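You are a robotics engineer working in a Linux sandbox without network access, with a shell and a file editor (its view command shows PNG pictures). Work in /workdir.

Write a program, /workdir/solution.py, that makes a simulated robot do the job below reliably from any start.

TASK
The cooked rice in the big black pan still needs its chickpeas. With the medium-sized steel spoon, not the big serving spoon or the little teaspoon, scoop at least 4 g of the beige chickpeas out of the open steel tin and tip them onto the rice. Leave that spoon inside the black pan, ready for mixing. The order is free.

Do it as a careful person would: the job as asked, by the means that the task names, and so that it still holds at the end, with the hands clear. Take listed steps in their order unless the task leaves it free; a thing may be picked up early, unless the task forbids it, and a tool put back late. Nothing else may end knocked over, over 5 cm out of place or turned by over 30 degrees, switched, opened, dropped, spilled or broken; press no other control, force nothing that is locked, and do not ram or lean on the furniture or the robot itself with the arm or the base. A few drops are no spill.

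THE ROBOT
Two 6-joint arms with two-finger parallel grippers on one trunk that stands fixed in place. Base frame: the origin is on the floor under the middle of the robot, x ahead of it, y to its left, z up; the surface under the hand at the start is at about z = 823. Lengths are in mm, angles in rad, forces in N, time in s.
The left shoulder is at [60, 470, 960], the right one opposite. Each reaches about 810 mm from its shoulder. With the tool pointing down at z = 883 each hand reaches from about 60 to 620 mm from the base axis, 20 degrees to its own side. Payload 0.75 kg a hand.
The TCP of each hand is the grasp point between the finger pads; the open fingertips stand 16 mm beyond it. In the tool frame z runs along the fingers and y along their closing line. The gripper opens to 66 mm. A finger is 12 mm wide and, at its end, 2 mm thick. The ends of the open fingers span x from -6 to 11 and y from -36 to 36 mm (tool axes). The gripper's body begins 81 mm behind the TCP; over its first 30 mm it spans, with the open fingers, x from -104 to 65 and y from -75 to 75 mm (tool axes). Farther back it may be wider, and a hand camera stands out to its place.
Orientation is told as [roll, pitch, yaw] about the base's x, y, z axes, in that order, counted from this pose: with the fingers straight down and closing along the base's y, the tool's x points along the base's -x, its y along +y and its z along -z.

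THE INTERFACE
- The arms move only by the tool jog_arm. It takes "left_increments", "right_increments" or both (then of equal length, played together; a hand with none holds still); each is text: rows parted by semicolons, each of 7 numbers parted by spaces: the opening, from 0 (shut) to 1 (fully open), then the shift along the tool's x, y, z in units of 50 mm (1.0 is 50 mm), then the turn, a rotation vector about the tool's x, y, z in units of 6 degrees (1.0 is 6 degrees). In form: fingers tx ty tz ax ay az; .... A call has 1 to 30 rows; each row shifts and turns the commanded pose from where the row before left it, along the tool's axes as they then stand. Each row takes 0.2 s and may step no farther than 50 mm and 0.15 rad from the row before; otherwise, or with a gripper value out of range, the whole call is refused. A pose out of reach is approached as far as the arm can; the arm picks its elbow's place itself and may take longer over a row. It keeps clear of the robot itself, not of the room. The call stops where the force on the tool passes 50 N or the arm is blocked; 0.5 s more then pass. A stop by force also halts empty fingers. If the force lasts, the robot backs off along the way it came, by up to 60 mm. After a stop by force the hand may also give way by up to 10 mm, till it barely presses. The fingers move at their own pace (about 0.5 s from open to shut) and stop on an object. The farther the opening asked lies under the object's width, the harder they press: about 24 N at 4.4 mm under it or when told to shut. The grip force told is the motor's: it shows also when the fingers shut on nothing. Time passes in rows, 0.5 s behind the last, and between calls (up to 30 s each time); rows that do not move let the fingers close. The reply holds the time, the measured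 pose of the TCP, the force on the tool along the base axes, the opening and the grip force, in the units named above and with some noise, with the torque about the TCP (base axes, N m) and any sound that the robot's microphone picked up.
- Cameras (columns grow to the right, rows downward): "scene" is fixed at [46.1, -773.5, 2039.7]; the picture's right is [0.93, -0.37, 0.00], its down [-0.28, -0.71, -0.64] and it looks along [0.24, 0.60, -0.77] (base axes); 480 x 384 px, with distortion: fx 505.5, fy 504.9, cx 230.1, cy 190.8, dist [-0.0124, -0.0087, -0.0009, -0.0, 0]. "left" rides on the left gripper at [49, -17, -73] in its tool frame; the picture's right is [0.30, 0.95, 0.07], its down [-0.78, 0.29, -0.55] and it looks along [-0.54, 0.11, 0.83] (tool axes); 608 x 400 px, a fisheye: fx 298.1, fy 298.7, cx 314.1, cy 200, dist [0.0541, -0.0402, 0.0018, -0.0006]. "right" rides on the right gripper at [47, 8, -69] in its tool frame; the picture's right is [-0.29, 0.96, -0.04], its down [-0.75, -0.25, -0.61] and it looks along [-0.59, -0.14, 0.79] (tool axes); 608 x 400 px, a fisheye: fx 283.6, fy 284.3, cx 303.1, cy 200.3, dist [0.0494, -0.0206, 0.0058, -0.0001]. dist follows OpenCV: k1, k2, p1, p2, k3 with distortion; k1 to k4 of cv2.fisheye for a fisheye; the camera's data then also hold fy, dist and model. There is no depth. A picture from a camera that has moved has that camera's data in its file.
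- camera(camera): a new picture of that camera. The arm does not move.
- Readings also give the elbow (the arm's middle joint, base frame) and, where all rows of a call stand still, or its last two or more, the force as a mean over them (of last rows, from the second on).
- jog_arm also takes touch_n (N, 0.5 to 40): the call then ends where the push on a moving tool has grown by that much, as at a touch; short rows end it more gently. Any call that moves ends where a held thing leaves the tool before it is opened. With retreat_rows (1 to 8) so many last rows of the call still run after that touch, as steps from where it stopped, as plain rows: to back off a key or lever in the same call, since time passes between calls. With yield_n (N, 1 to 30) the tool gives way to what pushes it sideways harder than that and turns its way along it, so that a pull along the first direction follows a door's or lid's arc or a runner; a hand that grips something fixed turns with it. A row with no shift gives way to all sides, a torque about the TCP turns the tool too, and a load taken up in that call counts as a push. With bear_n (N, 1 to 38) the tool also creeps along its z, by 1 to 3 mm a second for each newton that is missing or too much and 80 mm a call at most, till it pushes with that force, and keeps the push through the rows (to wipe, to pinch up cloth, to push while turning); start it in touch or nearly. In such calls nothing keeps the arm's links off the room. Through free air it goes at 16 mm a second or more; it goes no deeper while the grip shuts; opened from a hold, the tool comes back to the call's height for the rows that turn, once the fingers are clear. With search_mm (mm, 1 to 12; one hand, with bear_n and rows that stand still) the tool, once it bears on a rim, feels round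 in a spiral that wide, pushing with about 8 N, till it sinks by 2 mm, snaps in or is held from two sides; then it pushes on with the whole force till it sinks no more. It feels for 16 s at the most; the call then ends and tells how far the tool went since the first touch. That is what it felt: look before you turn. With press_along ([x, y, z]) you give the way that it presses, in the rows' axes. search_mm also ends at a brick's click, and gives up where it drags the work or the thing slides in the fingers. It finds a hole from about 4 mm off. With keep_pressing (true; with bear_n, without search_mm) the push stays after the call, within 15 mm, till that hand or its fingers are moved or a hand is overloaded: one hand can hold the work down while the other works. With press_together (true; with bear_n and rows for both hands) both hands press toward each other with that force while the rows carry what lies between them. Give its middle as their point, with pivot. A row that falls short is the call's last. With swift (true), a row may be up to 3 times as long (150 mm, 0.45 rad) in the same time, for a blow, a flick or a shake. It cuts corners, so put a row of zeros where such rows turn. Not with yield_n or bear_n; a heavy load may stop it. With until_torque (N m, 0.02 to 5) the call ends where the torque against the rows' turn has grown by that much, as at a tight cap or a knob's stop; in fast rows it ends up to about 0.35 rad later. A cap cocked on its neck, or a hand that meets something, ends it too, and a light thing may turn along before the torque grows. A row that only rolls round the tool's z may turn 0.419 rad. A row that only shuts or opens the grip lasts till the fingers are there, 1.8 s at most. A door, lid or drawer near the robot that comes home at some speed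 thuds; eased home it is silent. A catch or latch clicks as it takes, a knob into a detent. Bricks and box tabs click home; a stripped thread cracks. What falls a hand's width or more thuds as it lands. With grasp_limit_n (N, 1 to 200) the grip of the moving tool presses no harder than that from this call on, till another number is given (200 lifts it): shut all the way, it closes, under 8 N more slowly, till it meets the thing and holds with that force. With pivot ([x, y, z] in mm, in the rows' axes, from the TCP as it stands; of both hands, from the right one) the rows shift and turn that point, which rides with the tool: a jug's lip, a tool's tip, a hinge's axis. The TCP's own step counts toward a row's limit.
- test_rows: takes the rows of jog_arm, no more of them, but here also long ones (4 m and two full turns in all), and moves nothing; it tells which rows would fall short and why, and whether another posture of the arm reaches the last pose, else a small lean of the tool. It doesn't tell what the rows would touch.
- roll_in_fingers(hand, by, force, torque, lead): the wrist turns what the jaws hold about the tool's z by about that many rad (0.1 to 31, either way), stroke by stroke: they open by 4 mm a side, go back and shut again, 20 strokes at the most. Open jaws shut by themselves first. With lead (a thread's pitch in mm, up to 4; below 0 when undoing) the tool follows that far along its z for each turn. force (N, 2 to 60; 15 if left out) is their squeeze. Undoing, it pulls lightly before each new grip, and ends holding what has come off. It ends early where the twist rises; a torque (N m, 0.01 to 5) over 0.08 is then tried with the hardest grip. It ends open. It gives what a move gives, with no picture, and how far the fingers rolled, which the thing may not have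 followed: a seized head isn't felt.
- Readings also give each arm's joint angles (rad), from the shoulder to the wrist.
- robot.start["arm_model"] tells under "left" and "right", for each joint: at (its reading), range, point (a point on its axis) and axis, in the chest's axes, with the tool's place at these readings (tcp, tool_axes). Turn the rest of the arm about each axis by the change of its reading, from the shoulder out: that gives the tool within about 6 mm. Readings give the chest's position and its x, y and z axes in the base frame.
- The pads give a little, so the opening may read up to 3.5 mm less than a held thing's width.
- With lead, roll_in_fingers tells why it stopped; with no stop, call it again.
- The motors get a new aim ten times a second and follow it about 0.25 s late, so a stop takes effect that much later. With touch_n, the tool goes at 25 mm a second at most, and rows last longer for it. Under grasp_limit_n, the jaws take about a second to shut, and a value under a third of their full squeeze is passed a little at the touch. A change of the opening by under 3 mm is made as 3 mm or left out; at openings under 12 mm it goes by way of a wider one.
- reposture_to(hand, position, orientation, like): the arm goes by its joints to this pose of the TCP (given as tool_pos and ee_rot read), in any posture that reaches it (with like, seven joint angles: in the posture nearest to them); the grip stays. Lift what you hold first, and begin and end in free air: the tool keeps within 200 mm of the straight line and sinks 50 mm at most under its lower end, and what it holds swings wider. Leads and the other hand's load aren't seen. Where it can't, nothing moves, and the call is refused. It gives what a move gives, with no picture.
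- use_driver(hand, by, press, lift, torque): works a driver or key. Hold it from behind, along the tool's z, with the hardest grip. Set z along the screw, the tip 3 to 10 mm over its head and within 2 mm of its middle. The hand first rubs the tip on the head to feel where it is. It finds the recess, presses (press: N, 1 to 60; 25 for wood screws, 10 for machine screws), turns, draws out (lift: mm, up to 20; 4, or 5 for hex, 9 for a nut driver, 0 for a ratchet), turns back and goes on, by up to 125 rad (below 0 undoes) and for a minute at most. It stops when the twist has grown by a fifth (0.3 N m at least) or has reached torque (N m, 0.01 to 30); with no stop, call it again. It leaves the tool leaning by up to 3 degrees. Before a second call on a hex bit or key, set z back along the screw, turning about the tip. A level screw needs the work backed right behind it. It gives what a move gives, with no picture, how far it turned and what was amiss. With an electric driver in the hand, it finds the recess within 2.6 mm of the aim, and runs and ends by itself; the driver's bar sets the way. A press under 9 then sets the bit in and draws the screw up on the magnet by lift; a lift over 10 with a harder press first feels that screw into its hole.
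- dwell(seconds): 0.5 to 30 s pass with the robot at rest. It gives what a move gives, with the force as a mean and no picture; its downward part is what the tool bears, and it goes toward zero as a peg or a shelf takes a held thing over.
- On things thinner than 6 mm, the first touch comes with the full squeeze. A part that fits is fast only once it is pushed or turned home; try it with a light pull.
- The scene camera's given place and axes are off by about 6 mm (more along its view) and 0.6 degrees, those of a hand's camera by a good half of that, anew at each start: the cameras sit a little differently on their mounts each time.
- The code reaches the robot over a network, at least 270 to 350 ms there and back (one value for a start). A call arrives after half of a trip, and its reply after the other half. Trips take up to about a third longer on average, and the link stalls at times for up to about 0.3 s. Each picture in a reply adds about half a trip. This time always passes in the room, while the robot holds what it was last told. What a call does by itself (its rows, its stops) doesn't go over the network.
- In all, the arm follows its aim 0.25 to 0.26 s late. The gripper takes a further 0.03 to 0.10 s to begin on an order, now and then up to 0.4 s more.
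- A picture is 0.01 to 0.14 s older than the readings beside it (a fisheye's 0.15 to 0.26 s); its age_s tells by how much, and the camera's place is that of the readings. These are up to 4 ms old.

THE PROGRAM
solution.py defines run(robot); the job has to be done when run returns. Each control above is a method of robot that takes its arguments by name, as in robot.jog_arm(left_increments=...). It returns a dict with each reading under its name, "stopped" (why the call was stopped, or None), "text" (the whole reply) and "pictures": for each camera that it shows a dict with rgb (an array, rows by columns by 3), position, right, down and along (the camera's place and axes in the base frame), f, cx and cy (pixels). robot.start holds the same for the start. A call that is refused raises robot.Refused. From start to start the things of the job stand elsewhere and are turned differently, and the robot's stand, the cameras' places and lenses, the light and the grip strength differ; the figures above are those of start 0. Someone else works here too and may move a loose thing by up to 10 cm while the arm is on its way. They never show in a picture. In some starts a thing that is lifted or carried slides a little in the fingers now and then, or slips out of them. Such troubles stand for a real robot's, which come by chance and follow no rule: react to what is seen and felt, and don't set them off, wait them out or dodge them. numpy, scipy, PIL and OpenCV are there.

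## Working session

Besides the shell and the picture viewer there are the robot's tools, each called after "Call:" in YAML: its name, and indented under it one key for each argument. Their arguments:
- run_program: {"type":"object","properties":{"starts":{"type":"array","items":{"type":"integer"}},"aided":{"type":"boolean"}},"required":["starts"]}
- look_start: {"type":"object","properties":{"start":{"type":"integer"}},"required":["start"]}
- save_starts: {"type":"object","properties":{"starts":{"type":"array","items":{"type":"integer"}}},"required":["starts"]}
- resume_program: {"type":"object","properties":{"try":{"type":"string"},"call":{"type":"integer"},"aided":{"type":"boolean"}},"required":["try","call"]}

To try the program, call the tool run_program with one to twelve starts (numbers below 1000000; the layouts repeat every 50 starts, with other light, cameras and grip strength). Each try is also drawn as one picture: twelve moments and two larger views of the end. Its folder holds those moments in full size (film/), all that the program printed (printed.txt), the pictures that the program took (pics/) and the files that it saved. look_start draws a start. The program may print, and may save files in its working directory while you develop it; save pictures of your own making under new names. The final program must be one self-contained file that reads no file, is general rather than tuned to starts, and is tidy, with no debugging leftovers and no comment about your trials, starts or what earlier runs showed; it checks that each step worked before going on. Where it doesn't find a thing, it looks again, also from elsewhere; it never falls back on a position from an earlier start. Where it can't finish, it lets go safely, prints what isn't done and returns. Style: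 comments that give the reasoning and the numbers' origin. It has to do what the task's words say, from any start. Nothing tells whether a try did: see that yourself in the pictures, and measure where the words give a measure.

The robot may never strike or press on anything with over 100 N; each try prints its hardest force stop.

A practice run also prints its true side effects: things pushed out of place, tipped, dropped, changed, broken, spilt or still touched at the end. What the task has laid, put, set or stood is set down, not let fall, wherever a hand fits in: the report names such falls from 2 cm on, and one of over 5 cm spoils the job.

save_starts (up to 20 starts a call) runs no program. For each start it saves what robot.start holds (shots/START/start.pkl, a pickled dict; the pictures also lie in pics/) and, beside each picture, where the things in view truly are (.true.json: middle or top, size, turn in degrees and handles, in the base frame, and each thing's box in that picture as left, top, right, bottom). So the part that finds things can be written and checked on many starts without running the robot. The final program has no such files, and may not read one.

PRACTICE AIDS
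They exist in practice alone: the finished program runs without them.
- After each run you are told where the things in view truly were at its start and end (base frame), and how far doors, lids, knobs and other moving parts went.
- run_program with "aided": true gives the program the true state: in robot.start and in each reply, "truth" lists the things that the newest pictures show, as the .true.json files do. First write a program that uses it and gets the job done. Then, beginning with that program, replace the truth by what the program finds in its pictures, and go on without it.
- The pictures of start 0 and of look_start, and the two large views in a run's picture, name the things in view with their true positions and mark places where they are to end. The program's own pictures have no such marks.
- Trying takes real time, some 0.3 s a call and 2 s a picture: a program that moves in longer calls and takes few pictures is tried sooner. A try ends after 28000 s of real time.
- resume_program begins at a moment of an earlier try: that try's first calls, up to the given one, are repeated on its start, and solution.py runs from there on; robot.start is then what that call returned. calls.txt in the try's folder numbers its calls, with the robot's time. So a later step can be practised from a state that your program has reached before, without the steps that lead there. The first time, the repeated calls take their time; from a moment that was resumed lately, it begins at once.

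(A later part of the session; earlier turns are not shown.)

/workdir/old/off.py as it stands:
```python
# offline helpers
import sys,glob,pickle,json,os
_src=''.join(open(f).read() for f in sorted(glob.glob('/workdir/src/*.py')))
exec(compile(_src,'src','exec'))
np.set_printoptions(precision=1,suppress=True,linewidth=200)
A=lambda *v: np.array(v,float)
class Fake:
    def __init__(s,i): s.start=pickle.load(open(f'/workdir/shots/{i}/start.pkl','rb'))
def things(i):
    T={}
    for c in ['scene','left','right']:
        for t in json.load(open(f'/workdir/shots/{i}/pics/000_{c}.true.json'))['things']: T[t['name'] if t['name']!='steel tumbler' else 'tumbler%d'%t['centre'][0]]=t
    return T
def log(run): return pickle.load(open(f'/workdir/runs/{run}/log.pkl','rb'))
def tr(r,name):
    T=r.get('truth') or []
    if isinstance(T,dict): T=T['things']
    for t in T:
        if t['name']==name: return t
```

```bash
cd /workdir; cat src/c_picture* src/d_calib* src/e_find*
```

```text
# ----------------------------------------------------------------- pictures

class Picture:
    """A hand camera's picture with the fisheye model of that camera."""

    def __init__(self, data, arm):
        self.rgb = np.asarray(data["rgb"], np.float32)
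        self.gray = self.rgb.mean(axis=2)
        self.light = np.log(self.gray + 8)  # contrasts in it do not depend on the exposure
        self.focal = np.array([data["f"], data["fy"]])
        self.centre = np.array([data["cx"], data["cy"]])
        self.dist = np.array(data["dist"], float)
        self.arm, self.read_joints = arm, arm.read_joints
        u, _, vt = np.linalg.svd(np.array([data["right"], data["down"], data["along"]], float).T)
        self.on_tool = arm.nominal(self.read_joints).inverse @ Pose(data["position"], u @ vt)
        self.place()
        self.clear = self._clear_part(arm.opening)

    def place(self):
        """Work out where the camera truly was, with what is known of the arm's errors by now."""
        arm = self.arm
        self.tool = arm.forward(self.read_joints + arm.offset)
        self.pose = (self.tool @ shift(self.on_tool.at + arm.mount[:3]) @ turn(arm.mount[3:])
                     @ Pose(axes=self.on_tool.axes))
        return self.pose

    def _stretch(self, angle):
        # The lens polynomial holds as far as the picture's corners, 1.3 rad off the axis.
        return np.polyval([*self.dist[3::-1], 1], np.minimum(angle, 1.3) ** 2)

    def project(self, points):
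        local = self.pose.inverse @ points
        off_axis = norm(local[..., :2]) + 1e-9
        angle = np.arctan2(off_axis, local[..., 2])
        return local[..., :2] * (angle * self._stretch(angle) / off_axis)[..., None] * self.focal + self.centre

    def rays(self, pixels):
        """Unit directions, in the camera's axes, in which the pixels look."""
        flat = (pixels - self.centre) / self.focal
        angle = radius = norm(flat) + 1e-9
        for _ in range(8):
            angle = radius / self._stretch(angle)
        return np.column_stack([flat * (np.sin(angle) / radius)[:, None], np.cos(angle)])

    def sample(self, image, points):
        """The image's values where a 2-D array of points in the room shows in it; 0 outside it."""
        pixels = self.project(points).astype(np.float32)
        return cv2.remap(image, pixels[..., 0], pixels[..., 1], cv2.INTER_LINEAR)

    def _clear_part(self, opening):
        """1 where the picture shows the room, 0 on the fingers and outside the lens's round image."""
        rows, columns = np.indices(self.gray.shape)
        clear = (norm((np.dstack([columns, rows]) - self.centre) / self.focal) < 1.05).astype(np.uint8)
        for side in (1, -1):
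            corners = (FINGER + Y * opening / 2) * [1, side, 1]
            edges = np.vstack([np.linspace(a, b, 8) for a, b in itertools.combinations(corners, 2)])
            cv2.fillConvexPoly(clear, cv2.convexHull(self.project(self.tool @ edges).astype(np.int32)), 0)
        return cv2.erode(clear, np.ones((15, 15))).astype(np.float32)

    def colour(self):
        """How much redder than blue each pixel is (log ratio), the camera's colour cast taken out."""
        rgb = np.log(cv2.GaussianBlur(self.rgb, (0, 0), 0.8) + 8)
        warmth = rgb[..., 0] - rgb[..., 2]
        return warmth - np.median(warmth[self.clear > 0])


# -------------------------------------------------------------- calibration

# Hand poses for looking round: x, y, z, then azimuth, lean from straight down and roll in degrees.
# They keep the hands 150 mm or more over the counter. The slanted ones turn every wrist joint widely
# while the counter and the wall stay in view of both hands; the others cover what the arms can reach.
SLANTED_VIEWS = {
    "left": [(250, 280, 1090, -20, 60, -60), (440, 60, 1070, -70, 80, -60), (280, 50, 1100, -90, 70, -60),
             (240, 20, 1120, -50, 10, -120), (410, -10, 1140, -50, 50, -30), (350, -40, 1060, -20, 60, 150)],
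    "right": [(350, -360, 1110, 0, 40, -30), (340, -300, 1065, 10, 60, -60), (320, -340, 1095, 50, 60, 120),
              (330, -150, 1060, -20, 30, 30), (300, -30, 1050, 20, 50, 30), (310, 0, 1130, 20, 50, 30),
              (240, -70, 1090, 50, 10, -30), (270, -80, 1130, -20, 10, -30)]}
PLAN_VIEWS = {
    "left": [(300, 80, 1110), (420, 170, 1110), (400, 300, 1130), (260, 260, 1140)],
    "right": [(250, -130, 1130), (400, -160, 1120), (420, -340, 1130), (240, -270, 1130), (250, -400, 1130)]}
# Expected size of each of an arm's errors, in the order of Arm.set_errors. The wrist joints carry
# most of the stated 2 to 6 degrees; the camera's figures are stated, too.
EXPECTED_ERROR = np.r_[np.array([1, 0.4, 0.4, 3, 3, 3]) * DEG, [3] * 3, [0.3 * DEG] * 3, [2] * 3, [0.25 * DEG] * 2]


def view_pose(x, y, z, azimuth=0, lean=0, roll=0):
    return shift([x, y, z]) @ turn(azimuth * DEG * Z) @ turn(-lean * DEG * Y) @ DOWN @ turn(roll * DEG * Z)


def match_spots(pictures):
    """Spots seen in two pictures: the two pictures' numbers (n, 2) and the rays to them (n, 2, 3)."""
    sift = cv2.SIFT_create(1500, 3, 0.02, 10, 1.6, True)
    # The gamma brings out the speckles of the dark counter.
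    found = [sift.detectAndCompute((255 * (p.gray / 255) ** 0.6).astype(np.uint8), None) for p in pictures]
    numbers, rays = [], []
    for i, j in itertools.combinations(range(len(pictures)), 2):
        pixels = np.array([(found[i][0][best.queryIdx].pt, found[j][0][best.trainIdx].pt)
                           for best, second in cv2.BFMatcher().knnMatch(found[i][1], found[j][1], k=2)
                           if best.distance < 0.7 * second.distance]).reshape(-1, 2, 2)
        pixels = pixels[norm(pixels[:, 0] - pixels[:, 1]) > 5]  # what keeps its place is on the fingers
        numbers += [(i, j)] * len(pixels)
        rays += list(zip(pictures[i].rays(pixels[:, 0]), pictures[j].rays(pixels[:, 1])))
    return np.array(numbers), np.array(rays)


def calibrate(arms, pictures):
    """Set the arms' errors so that the two rays to each matched spot meet; tells whether they do."""
    numbers, rays = match_spots(pictures)
    pair = numbers @ [len(pictures), 1]

    def misses(unknowns, used):
        """By how many pixels each pair of rays misses lying in one plane."""
        for arm, errors in zip(arms, unknowns.reshape(2, -1) * EXPECTED_ERROR):
            arm.set_errors(errors)
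        poses = [picture.place() for picture in pictures]
        places = np.array([pose.at for pose in poses])[numbers[used]]
        both = np.einsum("nkij,nkj->nki", np.array([pose.axes for pose in poses])[numbers[used]], rays[used])
        normals = np.cross(np.diff(places, axis=1), both)
        return (normals[:, 0] * both[:, 1]).sum(axis=1) / norm(norm(normals)) * pictures[0].focal[0]

    def residuals(unknowns, used, scale):
        miss = misses(unknowns, used) / scale
        return np.r_[np.sign(miss) * np.sqrt(np.log1p(miss**2)), unknowns]  # Cauchy loss, then the priors

    unknowns = np.zeros(2 * len(EXPECTED_ERROR))
    # 6 degrees are 30 px; from there the gate narrows down to the noise of the spots.
    for gate, scale in ((30, 4), (8, 1.5), (2, 0.4)):
        used = np.abs(misses(unknowns, slice(None))) < gate
        used &= np.bincount(pair, used)[pair] >= 8  # fewer spots in a pair of pictures fit by chance
        fit = optimize.least_squares(residuals, unknowns, args=(used, scale), max_nfev=10)
        unknowns = fit.x
    # A sound fit leaves a quarter of a pixel, and has plenty of spots that tie one arm to the other.
    sides = np.array([picture.arm.side for picture in pictures])[numbers[used]]
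    return np.median(np.abs(misses(unknowns, used))) < 0.5 and np.sum(sides[:, 0] != sides[:, 1]) >= 80


# ----------------------------------------------------------- finding things

# Measured sizes of the things; a few percent more or less lie within all the margins used.
TIN_RADIUS, TIN_HEIGHT = 42.0, 100.0
TUMBLER_RADIUS, TUMBLER_HEIGHT = 37.0, 92.0
PAN_RADIUS, PAN_HEIGHT = 154.0, 89.0
CHICKPEA_AREA, CHICKPEA_GRAMS = 50.0, 0.45  # one chickpea is 8 mm across and weighs 0.5 g; rounded down


def mosaic(pictures, marker, points):
    """Mean of what marker(picture) shows at the points, and how many pictures see each point."""
    total = sum(p.sample(marker(p) * p.clear, points) for p in pictures)
    seen = sum(p.sample(p.clear, points) for p in pictures)
    return total / np.maximum(seen, 1e-3), seen


def tan_parts(picture):
    """The tin's lining and the chickpeas are about twice as red as blue; the counter is grey."""
    return np.clip((picture.colour() - 0.2) / 0.25, 0, 1)


def bright_parts(picture):
    """What is much brighter than the counter, which fills at least a third of a view from above."""
    return np.clip((picture.light - np.percentile(picture.light[picture.clear > 0], 35) - 0.3) / 0.4, 0, 1)


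def bright_lines(picture):
    """Bright lines under 7 px wide, such as the worn rim of the black pan."""
    return np.clip((cv2.morphologyEx(picture.light, cv2.MORPH_TOPHAT, np.ones((7, 7))) - 0.15) / 0.3, 0, 1)


def find_level(pictures, points, rises):
    """The rise of the points (mm) at which the pictures agree best on a surface's fine pattern."""
    patterns = [np.clip(cv2.GaussianBlur(p.light, (0, 0), 1) - cv2.GaussianBlur(p.light, (0, 0), 4), -0.05, 0.05)
                * p.clear for p in pictures]

    def agreement(rise):
        views = np.array([p.sample(pattern, points + rise * Z) for p, pattern in zip(pictures, patterns)])
        return (views.sum(axis=0) ** 2).sum() - (views**2).sum()

    return max(rises, key=agreement)


def find_rounds(pictures, marker, radii, middle, reach, step, least):
    """Centres of level round things within reach (x, y) of middle, the clearest first.

    Such a thing is marked between the first two radii and not between the last two; least is the
    share by which the two bands must differ.
    """
    points = grid(*np.add(reach, radii[2]), step) + middle
    plan, seen = mosaic(pictures, marker, points)
    seen = np.minimum(seen, 1)
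    out = norm(grid(radii[2], radii[2], step))

    def mean_over(inner, outer, if_unseen):
        band = ((out >= inner) & (out < outer)).astype(np.float32)
        share = cv2.filter2D(seen, -1, band / band.sum())
        return np.where(share > 0.5, cv2.filter2D(plan * seen, -1, band / band.sum()) / (share + 1e-6), if_unseen)

    contrast = (mean_over(*radii[:2], 0) - mean_over(*radii[1:], 1)) * (abs(points - middle)[..., :2] <= reach).all(-1)
    peaks = (contrast == ndimage.maximum_filter(contrast, int(1.5 * radii[1] / step))) & (contrast > least)
    return list(points[peaks][np.argsort(-contrast[peaks])])


def find_tin(pictures, top, reach):
    for found in find_rounds(pictures, tan_parts, (30, TIN_RADIUS, 54), top, reach, 1.5, 0.45):
        return found
    raise Trouble("the tin is not in view")


def find_pan(pictures, top, reach):
    for found in find_rounds(pictures, bright_lines, PAN_RADIUS + np.array([-3, 3, 18]), top, reach, 2, 0.2):
        return found
    raise Trouble("the pan is not in view")


def find_tumblers(pictures, top, reach):
    return find_rounds(pictures, bright_parts, (26, TUMBLER_RADIUS, 48), top, reach, 2, 0.42)


def weigh_chickpeas(picture, rice, spoon):
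    """Grams of chickpeas in view on the rice; those under others or still in the spoon are left out."""
    points = grid(135, 135, 1) + rice
    sight = points - picture.pose.at
    sight /= norm(sight)[..., None]
    beside_bowl = norm(np.cross(sight, spoon @ BOWL - picture.pose.at)) > 50
    out, seen = norm(points - rice), (picture.sample(picture.clear, points) > 0.5) & beside_bowl
    colour = picture.sample(np.log(cv2.GaussianBlur(picture.rgb, (0, 0), 0.8) + 8), points)
    red, green, blue = np.moveaxis(colour - np.median(colour[seen & (out < 100)], axis=0), -1, 0)
    # Against the white rice, a chickpea's red leads its blue by 0.5 and its green by 0.17 (log ratios).
    beige = (red - blue > 0.3) & (red - green > 0.1) & (red > -1.1) & seen & (out < 135)
    # Seen at a slant, a ball covers more of the plane.
    return np.sum(beige * -sight[..., 2]) / CHICKPEA_AREA * CHICKPEA_GRAMS


# The spoon's frame: the origin is under its middle as it lies on the counter, x runs to the bowl's
# tip and z up. Along x, measured in close pictures: half its width, and the height of its edges.
SPOON_X = [-94, -80, -60, -40, -20, 0, 20, 29, 35, 41, 49, 60, 72, 82, 90, 94]
SPOON_HALF = [5, 6.2, 6.2, 5.4, 4.5, 3.5, 3.1, 3.8, 7, 13, 17.5, 19.3, 17.5, 13.5, 7, 1]
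SPOON_Z = [1, 1.5, 2.5, 5, 8.5, 12.5, 16, 17, 16, 15, 14.5, 14, 13, 12.5, 12, 12]


def on_spoon(x, across=0.0):
    """Points of the spoon; across is 0 on its middle line and 1 or -1 on its edges."""
    return np.stack(np.broadcast_arrays(x, across * np.interp(x, SPOON_X, SPOON_HALF),
                                        np.interp(x, SPOON_X, SPOON_Z)), -1)


def spoon_outline():
    """Points round the spoon and the outward direction at each; its two ends count threefold."""
    x = np.r_[np.arange(-88, 90, 6), 91]
    points = np.vstack([on_spoon(x, -1), on_spoon(x[::-1], 1)])
    outward = np.cross(np.gradient(points, axis=0), Z)
    ends = on_spoon(np.repeat([-94, 94], 3), np.tile([-0.5, 0, 0.5], 2))
    return np.vstack([points, ends]), np.vstack([outward / norm(outward)[:, None], np.sign(ends * X)])


OUTLINE, OUTWARD = spoon_outline()
TIP, BOWL = on_spoon(94), 60 * X
FAINT = 0.25  # the outline fits bare counter by up to 0.2, and a spoon that mirrors the dark hand by 0.35


def brightness(picture):
    """On the dark counter, steel stands out by its brightness."""
    return picture.light


def sleekness(picture):
    """On the white rice, steel stands out by being smooth: grains are 10 to 100 times as rich in corners."""
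    corners = np.log10(np.abs(cv2.cornerMinEigenVal(picture.light, 5)) + 1e-6)
    sleek = np.clip((-2.3 - corners) / 0.6, 0, 1) * bright_parts(picture)
    return cv2.GaussianBlur(cv2.dilate(sleek, np.ones((3, 3))), (0, 0), 1)


def fit_spoon(pictures, marker, guess, doubt, pivot=BOWL):
    """The spoon's pose near a guess, how well its outline shows (-1 to 1) and the share in view.

    doubt tells how far off the guess may be: mm along the spoon's axes, then degrees about them at
    the pivot. Random poses are tried, and drawn ever closer round those where the marker is highest
    inside the outline and lowest outside it. Straying by three times the doubt costs 0.05.
    """
    seen = np.array([p.sample(p.clear, guess @ OUTLINE[None])[0] for p in pictures])
    share = seen.max(axis=0).mean()
    weights = seen / np.maximum(seen.sum(axis=0), 1) / max(share * len(OUTLINE), 1)
    views = [(picture, marker(picture), weight) for picture, weight in zip(pictures, weights) if weight.any()]
    room = np.abs(OUTLINE[:, 1:2]) + 9 * np.abs(OUTWARD[:, :1])  # inward, not past the middle line
    frame = guess @ shift(pivot)
    random = np.random.default_rng(0)
    draws = random.normal(size=(1500, 6))
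    for gap in (5, 4, 3, 3, 2, 2, 2, 2):
        steps = draws * doubt
        axes = frame.axes @ Rotation.from_rotvec(steps[:, 3:] * DEG).as_matrix()
        points = np.vstack([OUTLINE - np.minimum(gap, room) * OUTWARD, OUTLINE + gap * OUTWARD]) - pivot
        points = (frame @ steps[:, :3])[:, None] + points @ axes.transpose(0, 2, 1)
        contrast = -0.05 * (norm(draws) / 3) ** 2
        for picture, image, weight in views:
            inside, outside = np.split(picture.sample(image, points), 2, axis=1)
            contrast += np.tanh((inside - outside) / 0.4) @ weight
        best = draws[np.argsort(-contrast)[:25]]
        draws = best.mean(axis=0) + random.normal(size=(300, 25)) @ (best - best.mean(axis=0)) * 0.3
    step = best.mean(axis=0) * doubt
    return frame @ shift(step[:3]) @ turn(step[3:] * DEG) @ shift(-pivot), contrast.max(), share


def spoon_guesses(picture, marker, middle, reach):
    """The likeliest few poses of a spoon that lies level round middle, by its shape in a plan view."""
    step = 2.5
    points = grid(reach + 100, reach + 100, step) + middle + 9 * Z
    plan, seen = mosaic([picture], marker, points)
    plan = np.where(seen > 0.99, plan, plan.max())
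    # Keep what is brighter than its surroundings and no wider than 50 mm: no glare, no big spoon's bowl.
    plan = np.minimum(cv2.morphologyEx(plan, cv2.MORPH_TOPHAT, np.ones((21, 21))), 0.8) * (seen > 0.99)
    yaws = np.arange(0, 360, 5) * DEG
    scores = []
    for yaw in yaws:
        x, y, _ = np.moveaxis(turn(-yaw * Z) @ grid(110, 110, step), -1, 0)
        beyond = np.maximum(np.abs(y) - np.interp(x, SPOON_X, SPOON_HALF), np.abs(x) - 94)
        weight = np.where(x > 35, 0.4, 1)  # or else the bowl would outweigh the handle
        body, rim = (beyond < 0.5) * weight, (beyond > 3) & (beyond < 12)
        scores.append(cv2.filter2D(plan, -1, (body / body.sum() - rim / rim.sum()).astype(np.float32)))
    scores = np.array(scores) * (norm(points - middle) < reach)
    peaks = np.argwhere((scores == ndimage.maximum_filter(scores, (7, 13, 13), mode="wrap")) & (scores > 0.12))
    peaks = sorted(peaks, key=lambda peak: -scores[tuple(peak)])[:5]
    return [shift(points[i, j] - 9 * Z) @ turn(yaws[k] * Z) for k, i, j in peaks]


def find_spoon(pictures, marker, middle, reach, least):
    """The pose of the medium spoon within reach of middle, or None if nothing fits by the least asked.

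    It may rest rolled to one side, and with its tail up on the pan's wall or down over the counter's edge.
    """
    fits = [fit_spoon(pictures, marker, guess, (6, 4, 0, 12, 2, 3)) for picture in pictures
            for guess in spoon_guesses(picture, marker, middle, reach)]
    pose, contrast, share = max(fits, key=lambda fit: fit[1] * fit[2], default=(None, 0, 0))
    note('spot', pose and (pose.at, Rotation.from_matrix(pose.axes).as_euler('ZYX', True)), round(contrast, 2), share, sorted(round(float(f[1] * f[2]), 2) for f in fits if norm(f[0].at - pose.at) > 15 or f[0].x @ pose.x < 0.9)[-2:])
    return pose if contrast * share > least else None
```

```bash
cd /workdir; cat src/f_job* | head -c 29000
```

```text
# ------------------------------------------------------------------ the job

def attitude(azimuth, pitch=0, roll=0):
    """Axes from angles in degrees; with a positive pitch, x points downward."""
    return Pose(axes=Rotation.from_euler("ZYX", [azimuth, pitch, roll], degrees=True).as_matrix())


def hold_at(x, hand, depth):
    """The tool's pose in the spoon's frame, with the fingertips depth mm past the spoon's point x."""
    return shift(on_spoon(x)) @ hand @ shift(depth * Z - FINGERTIP)


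def backed(pose, distance):
    return pose @ shift(-distance * Z)


def raised(pose, height):
    return shift(height * Z) @ pose


# Grips on the spoon. Two that follow each other lie 30 mm or more apart, as a finger is 12 mm wide.
# It is picked up by its waist, which stands highest and out of which the squeeze cannot drive it.
WAIST = 22
# The left hand takes it by its faces, where the handle rises by 10 degrees. That hand comes in 20
# degrees from below, to clear the right hand's rail, and its squeeze then rolls the spoon square.
SLANT_HOLD, FLAT_HOLD = (hold_at(-16, attitude(0, -10, roll) @ attitude(-10) @ pointing(-Y, Z), 7) for roll in (-20, 0))
PEN_HOLD = hold_at(-46, attitude(0, -8.5) @ pointing(X, -Z), 0)  # 140 mm stick out, for a tin 100 mm deep
EDGE_HOLD = hold_at(-16, attitude(180) @ DOWN, 9)  # from above, so that it can be laid down flat
OVER_BOWL = shift(70 * X)  # from there the camera, which looks backward, sees the spoon up to its tip
# Attitudes of the spoon that suit both wrists when it changes hands, the best first.
FLAT_MEETINGS = [(azimuth, 10, roll) for roll in (45, 25) for azimuth in (0, -15, 15)]
EDGE_MEETINGS = [(azimuth, pitch) for pitch in (20, 35) for azimuth in (40, 55, 25, 70, 10)]

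# Ways of the spoon's tip: mm ahead of and over a point, then its pitch and its roll in degrees.
# In the tin they count from the middle of its foot. The spoon goes in steeply, sweeps across the
# bottom to the far wall, and climbs that wall, so that the chickpeas cannot roll off, while it levels
# out as far as the near rim lets the handle. It leaves the wall under the rim: what falls, falls back.
HOVER = [(-8, 143, 55), (-8, 119, 65)]
ENTER = [(-10, 108, 76), (-12, 42, 76)]
DIG = [(-10, 25, 74), (-2, 13, 70), (15, 11, 61), (30, 13, 54), (32, 24, 49), (34, 42, 40), (36, 66, 24),
       (36, 74, 18), (25, 79, 16), (23, 89, 10), (21, 114, 2)]
LEAVE = [(11, 154, -2), (0, 190, -2)]
CARRY = (0, 180, -2)  # over the rice; the hand hangs 105 mm lower than the tip and still clears the tin
# How far short of the pan's middle to pour, as the rice reaches 120 mm from it, and at which pitch. The
# arm's reach allows no pitch that gets all chickpeas over the lip, so the spoon is then rolled on its side.
POURS = [(20, 56), (45, 56), (60, 50), (70, 42), (80, 35)]
ENOUGH = 5.5  # grams: the 4 g asked for, and a margin as they are only estimated
SCOOPS, ATTEMPTS = 4, 8  # at the most


class Job:
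    def __init__(self, robot):
        self.rig = Rig(robot)
        self.arms = self.left, self.right = self.rig.left, self.rig.right
        self.counter = None  # its height
        self.tin = self.pan = self.rice = None  # the middles of their tops
        self.free_place = None  # where the spoon was taken off the counter
        self.grams, self.scoops = 0.0, 0

    # Looking

    def look_round(self, attempt):
        """Pictures from above, from a little elsewhere at each attempt; the first also calibrate."""
        aside = shift(10 * attempt * heading(2.4 * attempt))
        pictures = []
        for arm in self.arms:
            arm.other.park()
            arm.width = FULL_OPENING
            for view in SLANTED_VIEWS[arm.side] * (self.counter is None) + PLAN_VIEWS[arm.side]:
                if arm.solve(aside @ view_pose(*view)) is not None:
                    arm.swing(aside @ view_pose(*view))
                    pictures.append(arm.look())
        if self.counter is None and not calibrate(self.arms, pictures):
            raise Trouble("the pictures of the two hands do not fit together")
        return [picture for picture in pictures if picture.tool.z[2] < -0.8]

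    def survey(self, pictures):
        """Find the counter, about 820 mm high, and on it the tin, the pan and the tumblers beside the tin."""
        self.counter = 820 + find_level(pictures, grid(120, 200, 2) + [460, -250, 820], range(-25, 26))
        level = self.counter * Z
        self.rig.obstacles = {"counter": (level + 15 * Z, 0, 2000)}  # with the cutlery on it
        self.note_tin(find_tin(pictures, level + [430, -100, TIN_HEIGHT], (250, 330)))
        pan = find_pan(pictures, level + [470, 200, PAN_HEIGHT], (220, 300))
        self.note_pan(pan, find_level(pictures, grid(60, 60, 1.5) + pan, range(-70, -20)) * Z)
        for number, top in enumerate(find_tumblers(pictures, level + [490, -200, TUMBLER_HEIGHT], (230, 320))):
            if norm(top - self.tin) > 60:
                self.rig.obstacles[f"tumbler {number}"] = (top, 0, TUMBLER_RADIUS)
        note('counter', self.counter, 'tin', self.tin, 'rice', self.rice, self.rice[2] - self.counter, [v[0] for k, v in self.rig.obstacles.items() if 'tum' in k])

    def note_tin(self, top):
        self.tin = top
        self.rig.obstacles["tin"] = (top, 0, TIN_RADIUS)

    def note_pan(self, top, down_to_rice):
        """Its two handles stand 25 mm over and 35 mm outside the rim; they are taken to be all round."""
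        self.pan, self.rice = top, top + down_to_rice
        self.rig.obstacles.update(rice=(self.rice, 0, PAN_RADIUS), wall=(top, PAN_RADIUS - 15, PAN_RADIUS),
                                  handles=(top + 25 * Z, PAN_RADIUS, PAN_RADIUS + 35))

    def watch(self, target, distance):
        """Have a point so far from the left camera, 22 degrees off the fingers' line, where they hide nothing."""
        eye = np.array([50, 0, -70]) + distance * (turn(-22 * DEG * Y) @ Z)
        self.left.width = FULL_OPENING
        for lean in range(10, 61, 5):
            pose = view_pose(*target, azimuth_of(target - self.left.shoulder) / DEG, lean) @ shift(-eye)
            if self.left.solve(pose) is not None:
                return self.left.swing(pose)
        raise Trouble("the left hand cannot look into the pan")

    def review_hold(self, arm):
        """See from the other hand how the spoon has slid and swung between the flat of the fingers."""
        seen, contrast, share = fit_spoon([arm.other.look()], brightness, arm.spoon, (6, 4, 0, 0, 0, 9), arm.hold @ FINGERTIP)
        note('review', (arm.spoon.inverse @ seen).at, arm.spoon.turn_to(seen) / DEG, round(contrast, 2), round(share, 2))
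        if contrast > FAINT:
            arm.hold = seen.inverse @ arm.pose

    # Taking, passing on and laying down the spoon

    def fetch_spoon(self, pictures):
        """Take the spoon from the counter or, if it slipped out there, from the pan."""
        # The outline fits the two other spoons by 0.6 at the most; in the pan only its handle shows.
        for arm, y in ((self.right, -260), (self.left, 200)):
            spoon = find_spoon([p for p in pictures if p.arm is arm], brightness, [440, y, self.counter], 300, 0.64)
            if spoon:
                self.free_place = spoon
                return self.pick_up(spoon, brightness)
        spoon = find_spoon([p for p in pictures if p.arm is self.left], sleekness, self.rice, 110, 0.35)
        if not spoon:
            raise Trouble("the spoon is not in view")
        self.pick_up(spoon, sleekness)

    def choose_hold(self, spoon):
        """An arm and its grip on the lying spoon, leaning no more than the things nearby call for."""
        options = []
        for arm, yaw, pitch, roll in itertools.product(self.arms, (180, 0), range(-40, 41, 10), range(-20, 21, 10)):
            hold = hold_at(WAIST, attitude(0, pitch, roll) @ attitude(yaw) @ DOWN, 10)
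            way = [backed(spoon @ hold, distance) for distance in (130, 80, 40, 0)]
            if all(arm.solve(pose) is not None for pose in way):
                room = min(*(self.rig.clearance(pose @ PALM_POINTS) for pose in way),
                           *(self.rig.clearance(pose @ hold.inverse @ OUTLINE) + 8 for pose in way[:3]))
                # A roll twists the spoon in the grip. At yaw 0, the fingers hide the bowl from the camera.
                cost = abs(pitch) + 2 * abs(roll) + 12 * (yaw == 0) + 8 * max(0, 14 - room) - 25 * arm.at_ease(*way)
                options.append((cost + 0.1 * norm(spoon.at - arm.shoulder), arm, hold))
        if not options:
            raise Trouble("the spoon lies out of reach")
        return min(options, key=lambda option: option[0])[1:]

    def pick_up(self, spoon, marker):
        """Go down to the spoon, look on the way and once more before the fingers shut, and lift it.

        Sideways the aim has to be fine: a finger that touches 3 mm before the other can flip the spoon.
        """
        arm, hold = self.choose_hold(spoon)
        note('hold', arm.side, Rotation.from_matrix((hold @ DOWN.inverse).axes).as_euler('YXZ', True))
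        arm.swing(backed(spoon @ hold, 130))
        for height, arm.width in ((50, 40), (0, 28), (0, 28)):
            goal = backed(spoon @ hold, height)
            if norm((goal.inverse @ arm.pose.at) / [3, 1.3, 3]) > 1:
                arm.move(goal, within=1.6 + height / 10, speed=70 + height)
                seen, contrast, share = fit_spoon([arm.look()], marker, spoon, (3, 2, 0, 0, 0, 1.5))
                note('close', (spoon.inverse @ seen).at, spoon.turn_to(seen) / DEG, round(contrast, 2), round(share, 2))
                if contrast < FAINT or norm(seen.at - spoon.at) > 12:
                    raise Trouble("the spoon is no longer where it was")
                spoon = seen
        self.shut_on_spoon(arm, hold)
        arm.move(backed(goal, 130), speed=80)
        if arm.opening < 2.4:  # the handle reads 3 mm or more across its edges and 2 mm at most across its faces
            raise Trouble("the spoon has rolled in the fingers")

    def shut_on_spoon(self, arm, hold):
        if arm.grip(0) < 0.6:
            raise Trouble(f"the {arm.side} fingers shut on nothing")
        arm.hold = hold

    def let_go(self, arm, width):
        arm.hold = None
        arm.grip(width)
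        arm.move(backed(arm.pose, 80), speed=100)

    def offer(self, giver, place, attitudes, grips):
        """Hold the spoon near a place so that the arms can come and go for these further grips."""
        def fits(spoon):
            return all(arm.at_ease(pose) and self.rig.clearance(arm.body(arm.solve(pose), PALM_POINTS)) > 20
                       for arm, hold in [(giver, giver.hold), *grips]
                       for pose in (spoon @ hold, backed(spoon @ hold, 85)))

        def cost(spoon):
            """Nearer to the robot counts double, as a spoon that slips out there may miss the counter."""
            q, aside = giver.solve(spoon @ giver.hold), spoon.at - place
            return np.inf if q is None else norm(aside) + max(0, -aside[0]) + 50 * abs(q - giver.joints).max()

        for spoon in sorted((shift(place + aside) @ attitude(*angles) for aside in grid(210, 210, 30).reshape(-1, 3)
                             for angles in attitudes), key=cost):
            if fits(spoon):
                note('meeting', spoon.at - place, Rotation.from_matrix(spoon.axes).as_euler('ZYX', True), round(cost(spoon)))
                return giver.swing(spoon @ giver.hold)
        raise Trouble("the hands cannot meet")

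    def take_over(self, taker, hold, look_first=False):
        """Take the spoon from the other hand, which only lets go once this one has it."""
        giver = taker.other
        taker.width = 44
        if look_first:
            taker.swing(backed(giver.spoon @ OVER_BOWL @ hold, 80))
            self.review_hold(giver)
        else:
            taker.swing(backed(giver.spoon @ hold, 80))
        taker.move(backed(giver.spoon @ hold, 40), giver.spoon @ hold, within=1.8, speed=80)
        self.shut_on_spoon(taker, hold)
        self.let_go(giver, 44)

    def take_like_a_pen(self):
        left, right = self.arms
        if right.hold:
            self.offer(right, [self.pan[0], -140, self.counter + 205], FLAT_MEETINGS,
                       [(left, SLANT_HOLD), (right, SLANT_HOLD @ FLAT_HOLD.inverse @ PEN_HOLD)])
            self.take_over(left, SLANT_HOLD)
            left.hold = FLAT_HOLD
            self.review_hold(left)
        else:
            self.offer(left, self.rice + 120 * Z, EDGE_MEETINGS, [(right, PEN_HOLD)])
        self.take_over(right, PEN_HOLD)

    def pass_to_left(self):
        self.offer(self.right, self.rice + 120 * Z, EDGE_MEETINGS,
                   [(self.left, EDGE_HOLD), (self.left, OVER_BOWL @ EDGE_HOLD)])
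        self.take_over(self.left, EDGE_HOLD, look_first=True)

    def set_down(self, arm, place):
        """Lay the spoon at about that pose, as level as the grip allows, and only then let go."""
        toward = heading(azimuth_of(arm.shoulder - place.at))
        tilts = [(0, 0), (20, 0), (35, 0), (45, 0), (0, -40), (0, -60)]
        for tilt, yaw, nearer in itertools.product(tilts, (0, 30, -30, 60, -60, 120, -120, 180), (0, 20, 40)):
            spoon = shift(nearer * toward) @ place @ attitude(yaw, *tilt)
            spoon = raised(spoon, place.at[2] - (spoon @ OUTLINE)[:, 2].min())
            rest = spoon @ arm.hold
            if (arm.plan([backed(rest, 90), raised(rest, -3)]) is not None
                    and self.rig.clearance(np.vstack([rest @ PALM_POINTS, raised(spoon, 25) @ OUTLINE])) > 3):
                note('rest', tilt, yaw, nearer)
                arm.swing(backed(rest, 70))
                arm.move(backed(rest, 12), speed=80)
                arm.move(raised(rest, -1), speed=25)
                return self.let_go(arm, 28)
        raise Trouble("there is no way to lay the spoon down")

    # Scooping and pouring

    def spoon_way(self, frame, stations):
        """Poses of the right hand that put the spoon's tip at the stations, counted from the frame."""
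        return [frame @ shift([ahead, 0, height]) @ attitude(0, *tilt) @ shift(-TIP) @ self.right.hold
                for ahead, height, *tilt in stations]

    def choose_frame(self, foot, stations):
        """A frame at the foot, turned so that the wrist stays bent and the hand clear; or None."""
        for offset in (-25, -15, -35, 20, 30, -45, -8, 0):
            frame = shift(foot) @ turn((azimuth_of(foot - self.right.shoulder) + offset * DEG) * Z)
            way = self.spoon_way(frame, stations)
            path = self.right.plan(way)
            if path is not None and path[:, 4].min() > 0.3 and all(self.rig.clearance(p @ HAND_POINTS) > 5 for p in way):
                note('way', foot, offset, stations[3])
                return frame

    def scoop(self):
        right = self.right
        for _ in range(3):  # the tin may have been moved
            frame = self.choose_frame(self.tin - TIN_HEIGHT * Z, HOVER + ENTER + DIG + LEAVE)
            if not frame:
                raise Trouble("the tin is out of reach")
            above, hover = self.spoon_way(frame, HOVER)
            if norm(hover.at - right.pose.at) < 12:
                break
            right.swing(above)
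            right.move(hover)
            old = self.tin  # dev
            self.note_tin(find_tin([right.look()], self.tin, (120, 120)))
            note('tin seen', self.tin - old)
        right.move(*self.spoon_way(frame, ENTER), speed=60)
        note('tin again', [t - self.tin for t in find_rounds([right.look()], tan_parts, (30, TIN_RADIUS, 54), self.tin, (120, 120), 1.5, 0.45)])
        right.move(*self.spoon_way(frame, DIG), speed=28, spin=0.2)
        right.move(*self.spoon_way(frame, LEAVE), speed=50, spin=0.2)
        self.scoops += 1

    def pouring_way(self):
        toward = heading(azimuth_of(self.rice - self.right.shoulder))
        for short, pitch in POURS:
            stations = [CARRY, (0, 120, 12), (0, 50, 30), (0, 30, pitch), (0, 35, pitch, 80), (0, 50, 38), (-20, 100, 35)]
            frame = self.choose_frame(self.rice - short * toward, stations)
            if frame:
                return self.spoon_way(frame, stations)
        raise Trouble("the pan is out of reach")

    def pour(self):
        """Carry the spoonful over the pan, tip it out close over the rice, and draw the spoon back."""
        right = self.right
        over = self.pouring_way()[0]
        right.move(raised(right.pose, over.at[2] - right.pose.at[2]), over, speed=80, spin=0.3)
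        old = self.pan  # dev
        self.note_pan(find_pan([self.left.look()], self.pan, (120, 120)), self.rice - self.pan)
        note('pan seen', self.pan - old)
        way = self.pouring_way()
        right.move(*way[:4], speed=60, spin=0.4)
        right.move(*way[4:], speed=120, spin=0.9)  # briskly, as a spoon on its side creeps round in the grip

    # The whole of it

    def attempt(self, number):
        """Do what is left of the job, beginning with empty hands."""
        pictures = self.look_round(number)
        self.survey(pictures)
        self.fetch_spoon(pictures)
        while self.right.hold or (self.grams < ENOUGH and self.scoops < SCOOPS):
            self.take_like_a_pen()
            self.watch(self.rice, 410)
            if self.grams < ENOUGH:
                self.scoop()
                self.pour()
                self.grams = weigh_chickpeas(self.left.look(), self.rice, self.right.spoon)
                print(f"About {self.grams:.1f} g of chickpeas are on the rice.")
            self.pass_to_left()
        self.right.park()
        self.set_down(self.left, shift(self.rice) @ turn(azimuth_of(self.left.spoon.x) * Z))
        self.watch(self.rice, 300)
        if not find_spoon([self.left.look()], sleekness, self.rice, 80, 0.3):
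            raise Trouble("the spoon does not show in the pan")

    def free_hands(self):
        """After trouble: the empty hands back out, then the spoon is laid down, and both arms wait aside."""
        for arm in sorted(self.arms, key=lambda arm: arm.hold is not None):
            clear = raised(arm.pose, max(0, self.counter + 290 - arm.pose.at[2])) if arm.hold else backed(arm.pose, 80)
            if not arm.hold:
                arm.grip(max(arm.width, 28))
            if arm.plan([clear], arm.joints) is not None:
                arm.move(clear, speed=80)
            if arm.hold:
                self.set_down(arm, self.free_place if arm is self.right else shift(self.rice))
            arm.park()


def run(robot):
    job = Job(robot)
    laid = False
    for number in range(ATTEMPTS + 1):
        try:
            if number:
                job.free_hands()
            if number < ATTEMPTS:
                job.attempt(number)
                laid = True
                break
        except Trouble as trouble:
            print(f"Trouble: {trouble}.")
    if job.grams < 4:
        print("Not done: 4 g of chickpeas have not been seen on the rice.")
    print("The spoon lies in the pan." if laid else "Not done: the spoon has not been laid in the pan.")
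```

```bash
cd /workdir; cat dev/own2.py; echo ------; cat dev/wrap.py; echo -----; cat dev/t.sh dev/s.sh dev/dry.sh; ls runs | tail -40
```

```text
exec(open('/workdir/dev/own.py').read().split("if __name__")[0])
def sway(picture, tin, spoon):
    across = np.arange(-60.0, 61, 1.5)
    points = spoon @ (on_spoon(np.arange(55, 75, 5))[:, None] + across[:, None] * Y - 4 * Z)
    sight = points - picture.pose.at
    in_mouth = norm(points + sight * (tin[2] - points[..., 2:]) / sight[..., 2:] - tin) < TIN_RADIUS - 6
    steel = in_mouth & (picture.sample(tan_parts(picture), points) < 0.5)
    return np.broadcast_to(across, steel.shape)[steel]
prev=None
for run,P,S,T in cases(sys.argv[1:]):
    if prev==(run,P.n-2): continue
    prev=(run,P.n); e=[e for e in log(run) if e['n']<P.n and 'state' in e][-1]; tin=A(*e['state']['job']['tin'][1])
    y=(S.inverse@T@on_spoon(62))[1]
    if run<'033': S=S@shift(on_spoon(-46))@attitude(0,4.5)@shift(-on_spoon(-46))
    v=sway(P,tin,S); print(run[9:],P.n,'tip',round((S.inverse@T@TIP)[1]),'bowl',round(y),'seen',np.percentile(v,[5,50,95]) if len(v) else None,len(v))
------

# ======== development wrapper (not part of the final program) ========
import pickle, sys, traceback, time as _time
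np.set_printoptions(precision=1, suppress=True, linewidth=200)
LOG = []
_out = open('trace.txt', 'w'); _print = print
def note(*a, **k): _print(*a, **k, file=_out, flush=True)
def print(*a, **k): note('>>', *a, **k); _print(*a, **k)
def _tag():
    f = sys._getframe(2); names = []
    while f:
        n = f.f_code.co_name
        if n in ('run', '_run'): break
        if n not in ('_send', '_play', 'follow', 'through', 'call', '<lambda>', '<listcomp>'): names.append(f'{n}')
        f = f.f_back
    return '/'.join(names[::-1][-3:])
JOB = []
_init = Job.__init__
def _init2(s, robot): JOB.append(s); _init(s, robot)
Job.__init__ = _init2
def _plain(v):
    if isinstance(v, Pose): return ('Pose', v.at.tolist(), v.axes.tolist())
    if isinstance(v, np.ndarray): return ('array', v.tolist()) if v.size < 200 else ('big', v.shape, __import__('base64').b64encode(__import__('zlib').compress(np.round(v * 100).astype(np.int16).tobytes())))
    if isinstance(v, (list, tuple)): return [_plain(x) for x in v]
    if isinstance(v, dict): return {k: _plain(x) for k, x in v.items()}
    if isinstance(v, np.generic): return v.item()
    return v if isinstance(v, (int, float, str, bool)) else None
def _rich(v):
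    if isinstance(v, tuple): return Pose(v[1], np.array(v[2])) if v[0] == 'Pose' else np.array(v[1]) if v[0] == 'array' else np.frombuffer(__import__('zlib').decompress(__import__('base64').b64decode(v[2])), np.int16).reshape(v[1]) / 100
    return [_rich(x) for x in v] if isinstance(v, list) else {k: _rich(x) for k, x in v.items()} if isinstance(v, dict) else v
def _parts(j): return dict(job=j, rig=j.rig, left=j.left, right=j.right)
def _state():
    if JOB: return {n: {k: _plain(v) for k, v in vars(o).items() if k not in ('rig', 'arms', 'left', 'right', 'robot', 'reading', 'aim')} for n, o in _parts(JOB[0]).items()}
def restore(robot, state):
    j = Job(robot)
    for n, o in _parts(j).items(): vars(o).update({k: _rich(v) for k, v in state[n].items()})
    return j
class Spy:
    def __init__(s, robot):
        s._r = robot; s.Refused = robot.Refused; s.n = 0
        s.start = robot.start
        if 't' not in s.start:
            s.start = dict(robot.dwell(seconds=0.5)); s.n += 1
        s.last = s.start; s.truth = {}; s._take(s.start)
        LOG.append(dict(n=0, tag='start', kind='start', r=dict(s.start)))
    def d(s):
        j = JOB[0]
        if not hasattr(j, 'dev_shift') and j.tin is not None and 'chickpea tin' in s.truth:
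            j.dev_shift = j.tin - 50 * Z - s.truth['chickpea tin']['centre']; note('frame shift', j.dev_shift)
        return getattr(j, 'dev_shift', 0)
    def _take(s, r):
        T = r.get('truth') or []
        if isinstance(T, dict): T = T['things']
        for t in T: s.truth[t['name']] = dict(t, n=s.n)
        if 't' in r: s.last = r
    def __getattr__(s, name):
        def call(**kw):
            tag = _tag(); r = getattr(s._r, name)(**kw); s.n += 1; s._take(r)
            e = dict(n=s.n, tag=tag, kind=name, kw={k: v for k, v in kw.items() if 'incr' not in k}, r=dict(r))
            arm = sys._getframe(1).f_locals.get('self')
            if isinstance(arm, Arm): e.update(side=arm.side, cal={a.side: (a.offset.copy(), a.mount.copy(), a.stand.at, a.stand.axes) for a in (arm.rig.left, arm.rig.right)})
            if name == 'jog_arm':
                side = arm.side; e.update(aim=arm.aim.copy(), way=arm.way.astype(int), width=arm.width, state=_state())
                old = arm.rig.reading; arm.rig.reading = r; P = arm.pose; arm.rig.reading = old
                path = sys._getframe(2).f_locals.get('path'); o = f"  #{s.n} t{r['t']:.0f} {side[0].upper()} {tag} p{P.at}"
                if path is not None: o += f" err{P.at - arm.forward(path[-1]).at}"; e['goal'] = path[-1]
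                o += f" op{r['left_opening']}/{r['right_opening']} F{np.round(r[side + '_wrist_force']).astype(int)}"
                t = s.truth.get('spoon')
                if t and t['n'] == s.n and t.get('handles'):
                    h = np.array(t['handles'][0]) + s.d(); c = np.array(t['centre']) + s.d()
                    if norm(c - P.at) < 130: o += f" | c{P.inverse @ c} h{P.inverse @ h} y{t['yaw']:.0f} t{t['tilt']}"
                if r['stopped']: o += ' STOP ' + r['stopped']
                snd = [l for l in r['text'].split('\n') if 'sound' in l.lower() or 'heard' in l.lower()]
                note(o, *snd)
            elif name == 'camera':
                e['reading'] = {k: v for k, v in s.last.items() if k not in ('pictures', 'text', 'truth', 'arm_model')}
                note(f"  #{s.n} cam {kw['camera']} {tag}")
            LOG.append(e); return r
        return call
_run = run
def run(robot):
    spy = Spy(robot)
    try: _run(spy)
    except Exception as e: note('CRASH', traceback.format_exc()); _print('CRASH', repr(e)[:150])
    finally: pickle.dump(LOG, open('log.pkl', 'wb')); note('CPU', _time.process_time())
-----
#!/bin/bash
# t.sh run [from [to]] : the trace after the survey, shortened
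grep -v "look_round/" /workdir/runs/$1/trace.txt | awk -v a=${2:-0} -v b=${3:-9999} '/^  #/{n=substr($1,2)+0} n>=a&&n<=b' | grep -v "^  File\|^    \|Traceback" | sed 's/attempt\///; s/  */ /g; s/\[ /[/g; s/ \]/]/g; s/; the commanded pose.*//' | cut -c1-230
#!/bin/bash
# s.sh run : only the spoon's place in the hand
/workdir/dev/t.sh "$@" | grep "| c\|STOP\|>>" | sed 's/ p\[[^]]*\]//; s/ F\[[^]]*\]//; s/shut_on_spoon/shut/' | { [ -z "$ERR" ] && sed 's/ err\[[^]]*\]//' || cat; }
#!/bin/bash
cd /workdir; export OMP_NUM_THREADS=1; (python dev/dry.py "range(20)" v > /tmp/d1.txt &  python dev/dry.py "range(20,40)" v > /tmp/d2.txt; wait)
cat /tmp/d1.txt /tmp/d2.txt | grep -v "way\|>>\|hold\|^    rest (0, 0) 0 0" | awk '/^[0-9]/{printf "\n%s", $0; n=0; next} {n++; if(n<=2|| /rest/) printf " |%s", $0}' | sed "s/  */ /g; s/'//g; s/obs: (8, scoop, False), //; s/hand: (3., take_over, False)//; s/meeting//g; s/[][{}().:,]//g; s/False//g; s/  */ /g"
026_start1
027_start1
028_start1
029_start11
029_start2
029_start3
029_start4
029_start5
029_start6
029_start8
029_start9
030_start2
030_start3
031_start11
031_start12
031_start13
031_start14
031_start15
031_start4
031_start5
031_start6
031_start8
031_start9
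032_start8
033_start16
033_start17
033_start18
033_start19
033_start20
033_start21
033_start22
033_start23
033_start25
033_start29
033_start35
033_start8
034_start22
035_start22
036_start22
037_start22
```

```bash
cd /workdir; cat dev/dry.py
```

```text
# kinematic dry run of the job's planners with true places in place of perception
exec(open('/workdir/dev/off.py').read().replace("exec(compile(_src,","exec(compile(_src.replace('/ 1000','* 0'),"))
import traceback,time
class Dry:
    Refused=RuntimeError
    def __init__(s,i): s.start=Fake(i).start; s.r=dict(s.start); s.t=0; s.worst={}; s.carried=0; T=things(i); s.edge=min(T[k]['centre'][0]-r for k,r in (('black cooking pan',154),('spoon',20),('chickpea tin',42)))
    def reposture_to(s,**kw): return s.r
    def jog_arm(s,**kw):
        side='left' if 'left_increments' in kw else 'right'; arm=getattr(s.rig,side); other=arm.other
        f=sys._getframe(1); names=[]
        while f: names.append(f.f_code.co_name); f=f.f_back
        P=arm.pose; tree=KDTree(other.body(other.joints,PALM_POINTS))
        tag=[n for n in names if n in ('pick_up','take_over','offer','free_hands','attempt','scoop','pour','watch','set_down','work','<module>')][0]
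        for row in kw[side+'_increments'].split(';'):
            v=np.array(row.split(),float); P=P@shift(v[1:4]*50)@turn(v[4:]*np.pi/30); s.t+=0.2
            if arm.hold is not None:
                s.carried+=50*norm(v[1:4]); S=P@arm.hold.inverse
                if tag!='pick_up' and s.edge is not None:
                    for k,c in (('up',100*S.z[2] if tag!='pour' else 100),('x',S.at[0]-s.edge),('low',-S.at[2]+820)):
                        if c<s.worst.get(k,(999,))[0]: s.worst[k]=(round(c),tag)
            full=P@(HAND_POINTS if arm.hold is None else np.vstack([HAND_POINTS,arm.hold.inverse@OUTLINE]))
            for k,c in (('obs',s.rig.clearance(full if 'swing' in names else P@PALM_POINTS)),('hand',tree.query(full if 'swing' in names or tag!='take_over' else P@PALM_POINTS)[0].min())):
                if c<s.worst.get(k,(999,))[0]: s.worst[k]=(round(c),tag,'swing' in names)
        q=arm.aim.copy(); s.r=dict(s.r,stopped=None,text=''); s.t+=0.9
        s.r[side+'_opening']=max(v[0]*66,2 if arm.hold is PEN_HOLD else 4); s.r[side+'_joint angles']=np.insert(q*[-1,1,1,-1,1,-1] if side=='left' else q,2,0)
        return s.r
Arm.look=lambda s: None
NOTES=[]
def note(*a): NOTES.append(' '.join(map(str,a)).replace('np.float64',''))
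def setup(i,seed=None):
    global fit_spoon,find_tin,find_pan,weigh_chickpeas,find_spoon
    T=things(i); d=Dry(i); job=Job(d); d.rig=job.rig; z0=T['chickpea tin']['foot_top_z'][0]
    S=shift([*T['spoon']['centre'][:2],z0])@turn(T['spoon']['yaw']*DEG*Z)
    def survey(p=None):
        job.left.park(); job.right.swing(view_pose(250,-400,1130)); d.worst={}
        job.counter=z0; job.note_tin(A(*T['chickpea tin']['centre'][:2],z0+100)); job.note_pan(A(*T['black cooking pan']['centre'][:2],z0+89),-47*Z)
        job.rig.obstacles.update({k:(A(*t['centre'][:2],z0+92),0,37) for k,t in T.items() if k.startswith('tumbler')},counter=((z0+15)*Z,0,2000))
    job.survey=survey; job.look_round=lambda n:[]; find_spoon=lambda *p:S; grams=iter([3,9,9,9] if os.environ.get('TWICE') else [9]*3)
    fit_spoon=lambda p,m,g,*d:(g,1,1); find_tin=lambda *a:job.tin; find_pan=lambda *a:job.pan; weigh_chickpeas=lambda *a:next(grams)
    return job,d
find_rounds=lambda *a:[]
if __name__=='__main__':
    _p=print
    def print(*a): NOTES.append('>> '+' '.join(map(str,a)))
    for i in eval(sys.argv[1]):
        NOTES.clear(); job,d=setup(i); t=time.time()
        try: job.attempt(0); _p(i,'ok',round(d.t),round(d.carried),d.worst,round(time.time()-t))
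        except Exception as e: _p(i,'FAIL',repr(e),[(f.name,f.lineno) for f in traceback.extract_tb(e.__traceback__)][2:])
        if len(sys.argv)>2: _p('    '+'\n    '.join(n for n in dict.fromkeys(NOTES) if not n.startswith(('close','tin ','pan seen','review'))))
```

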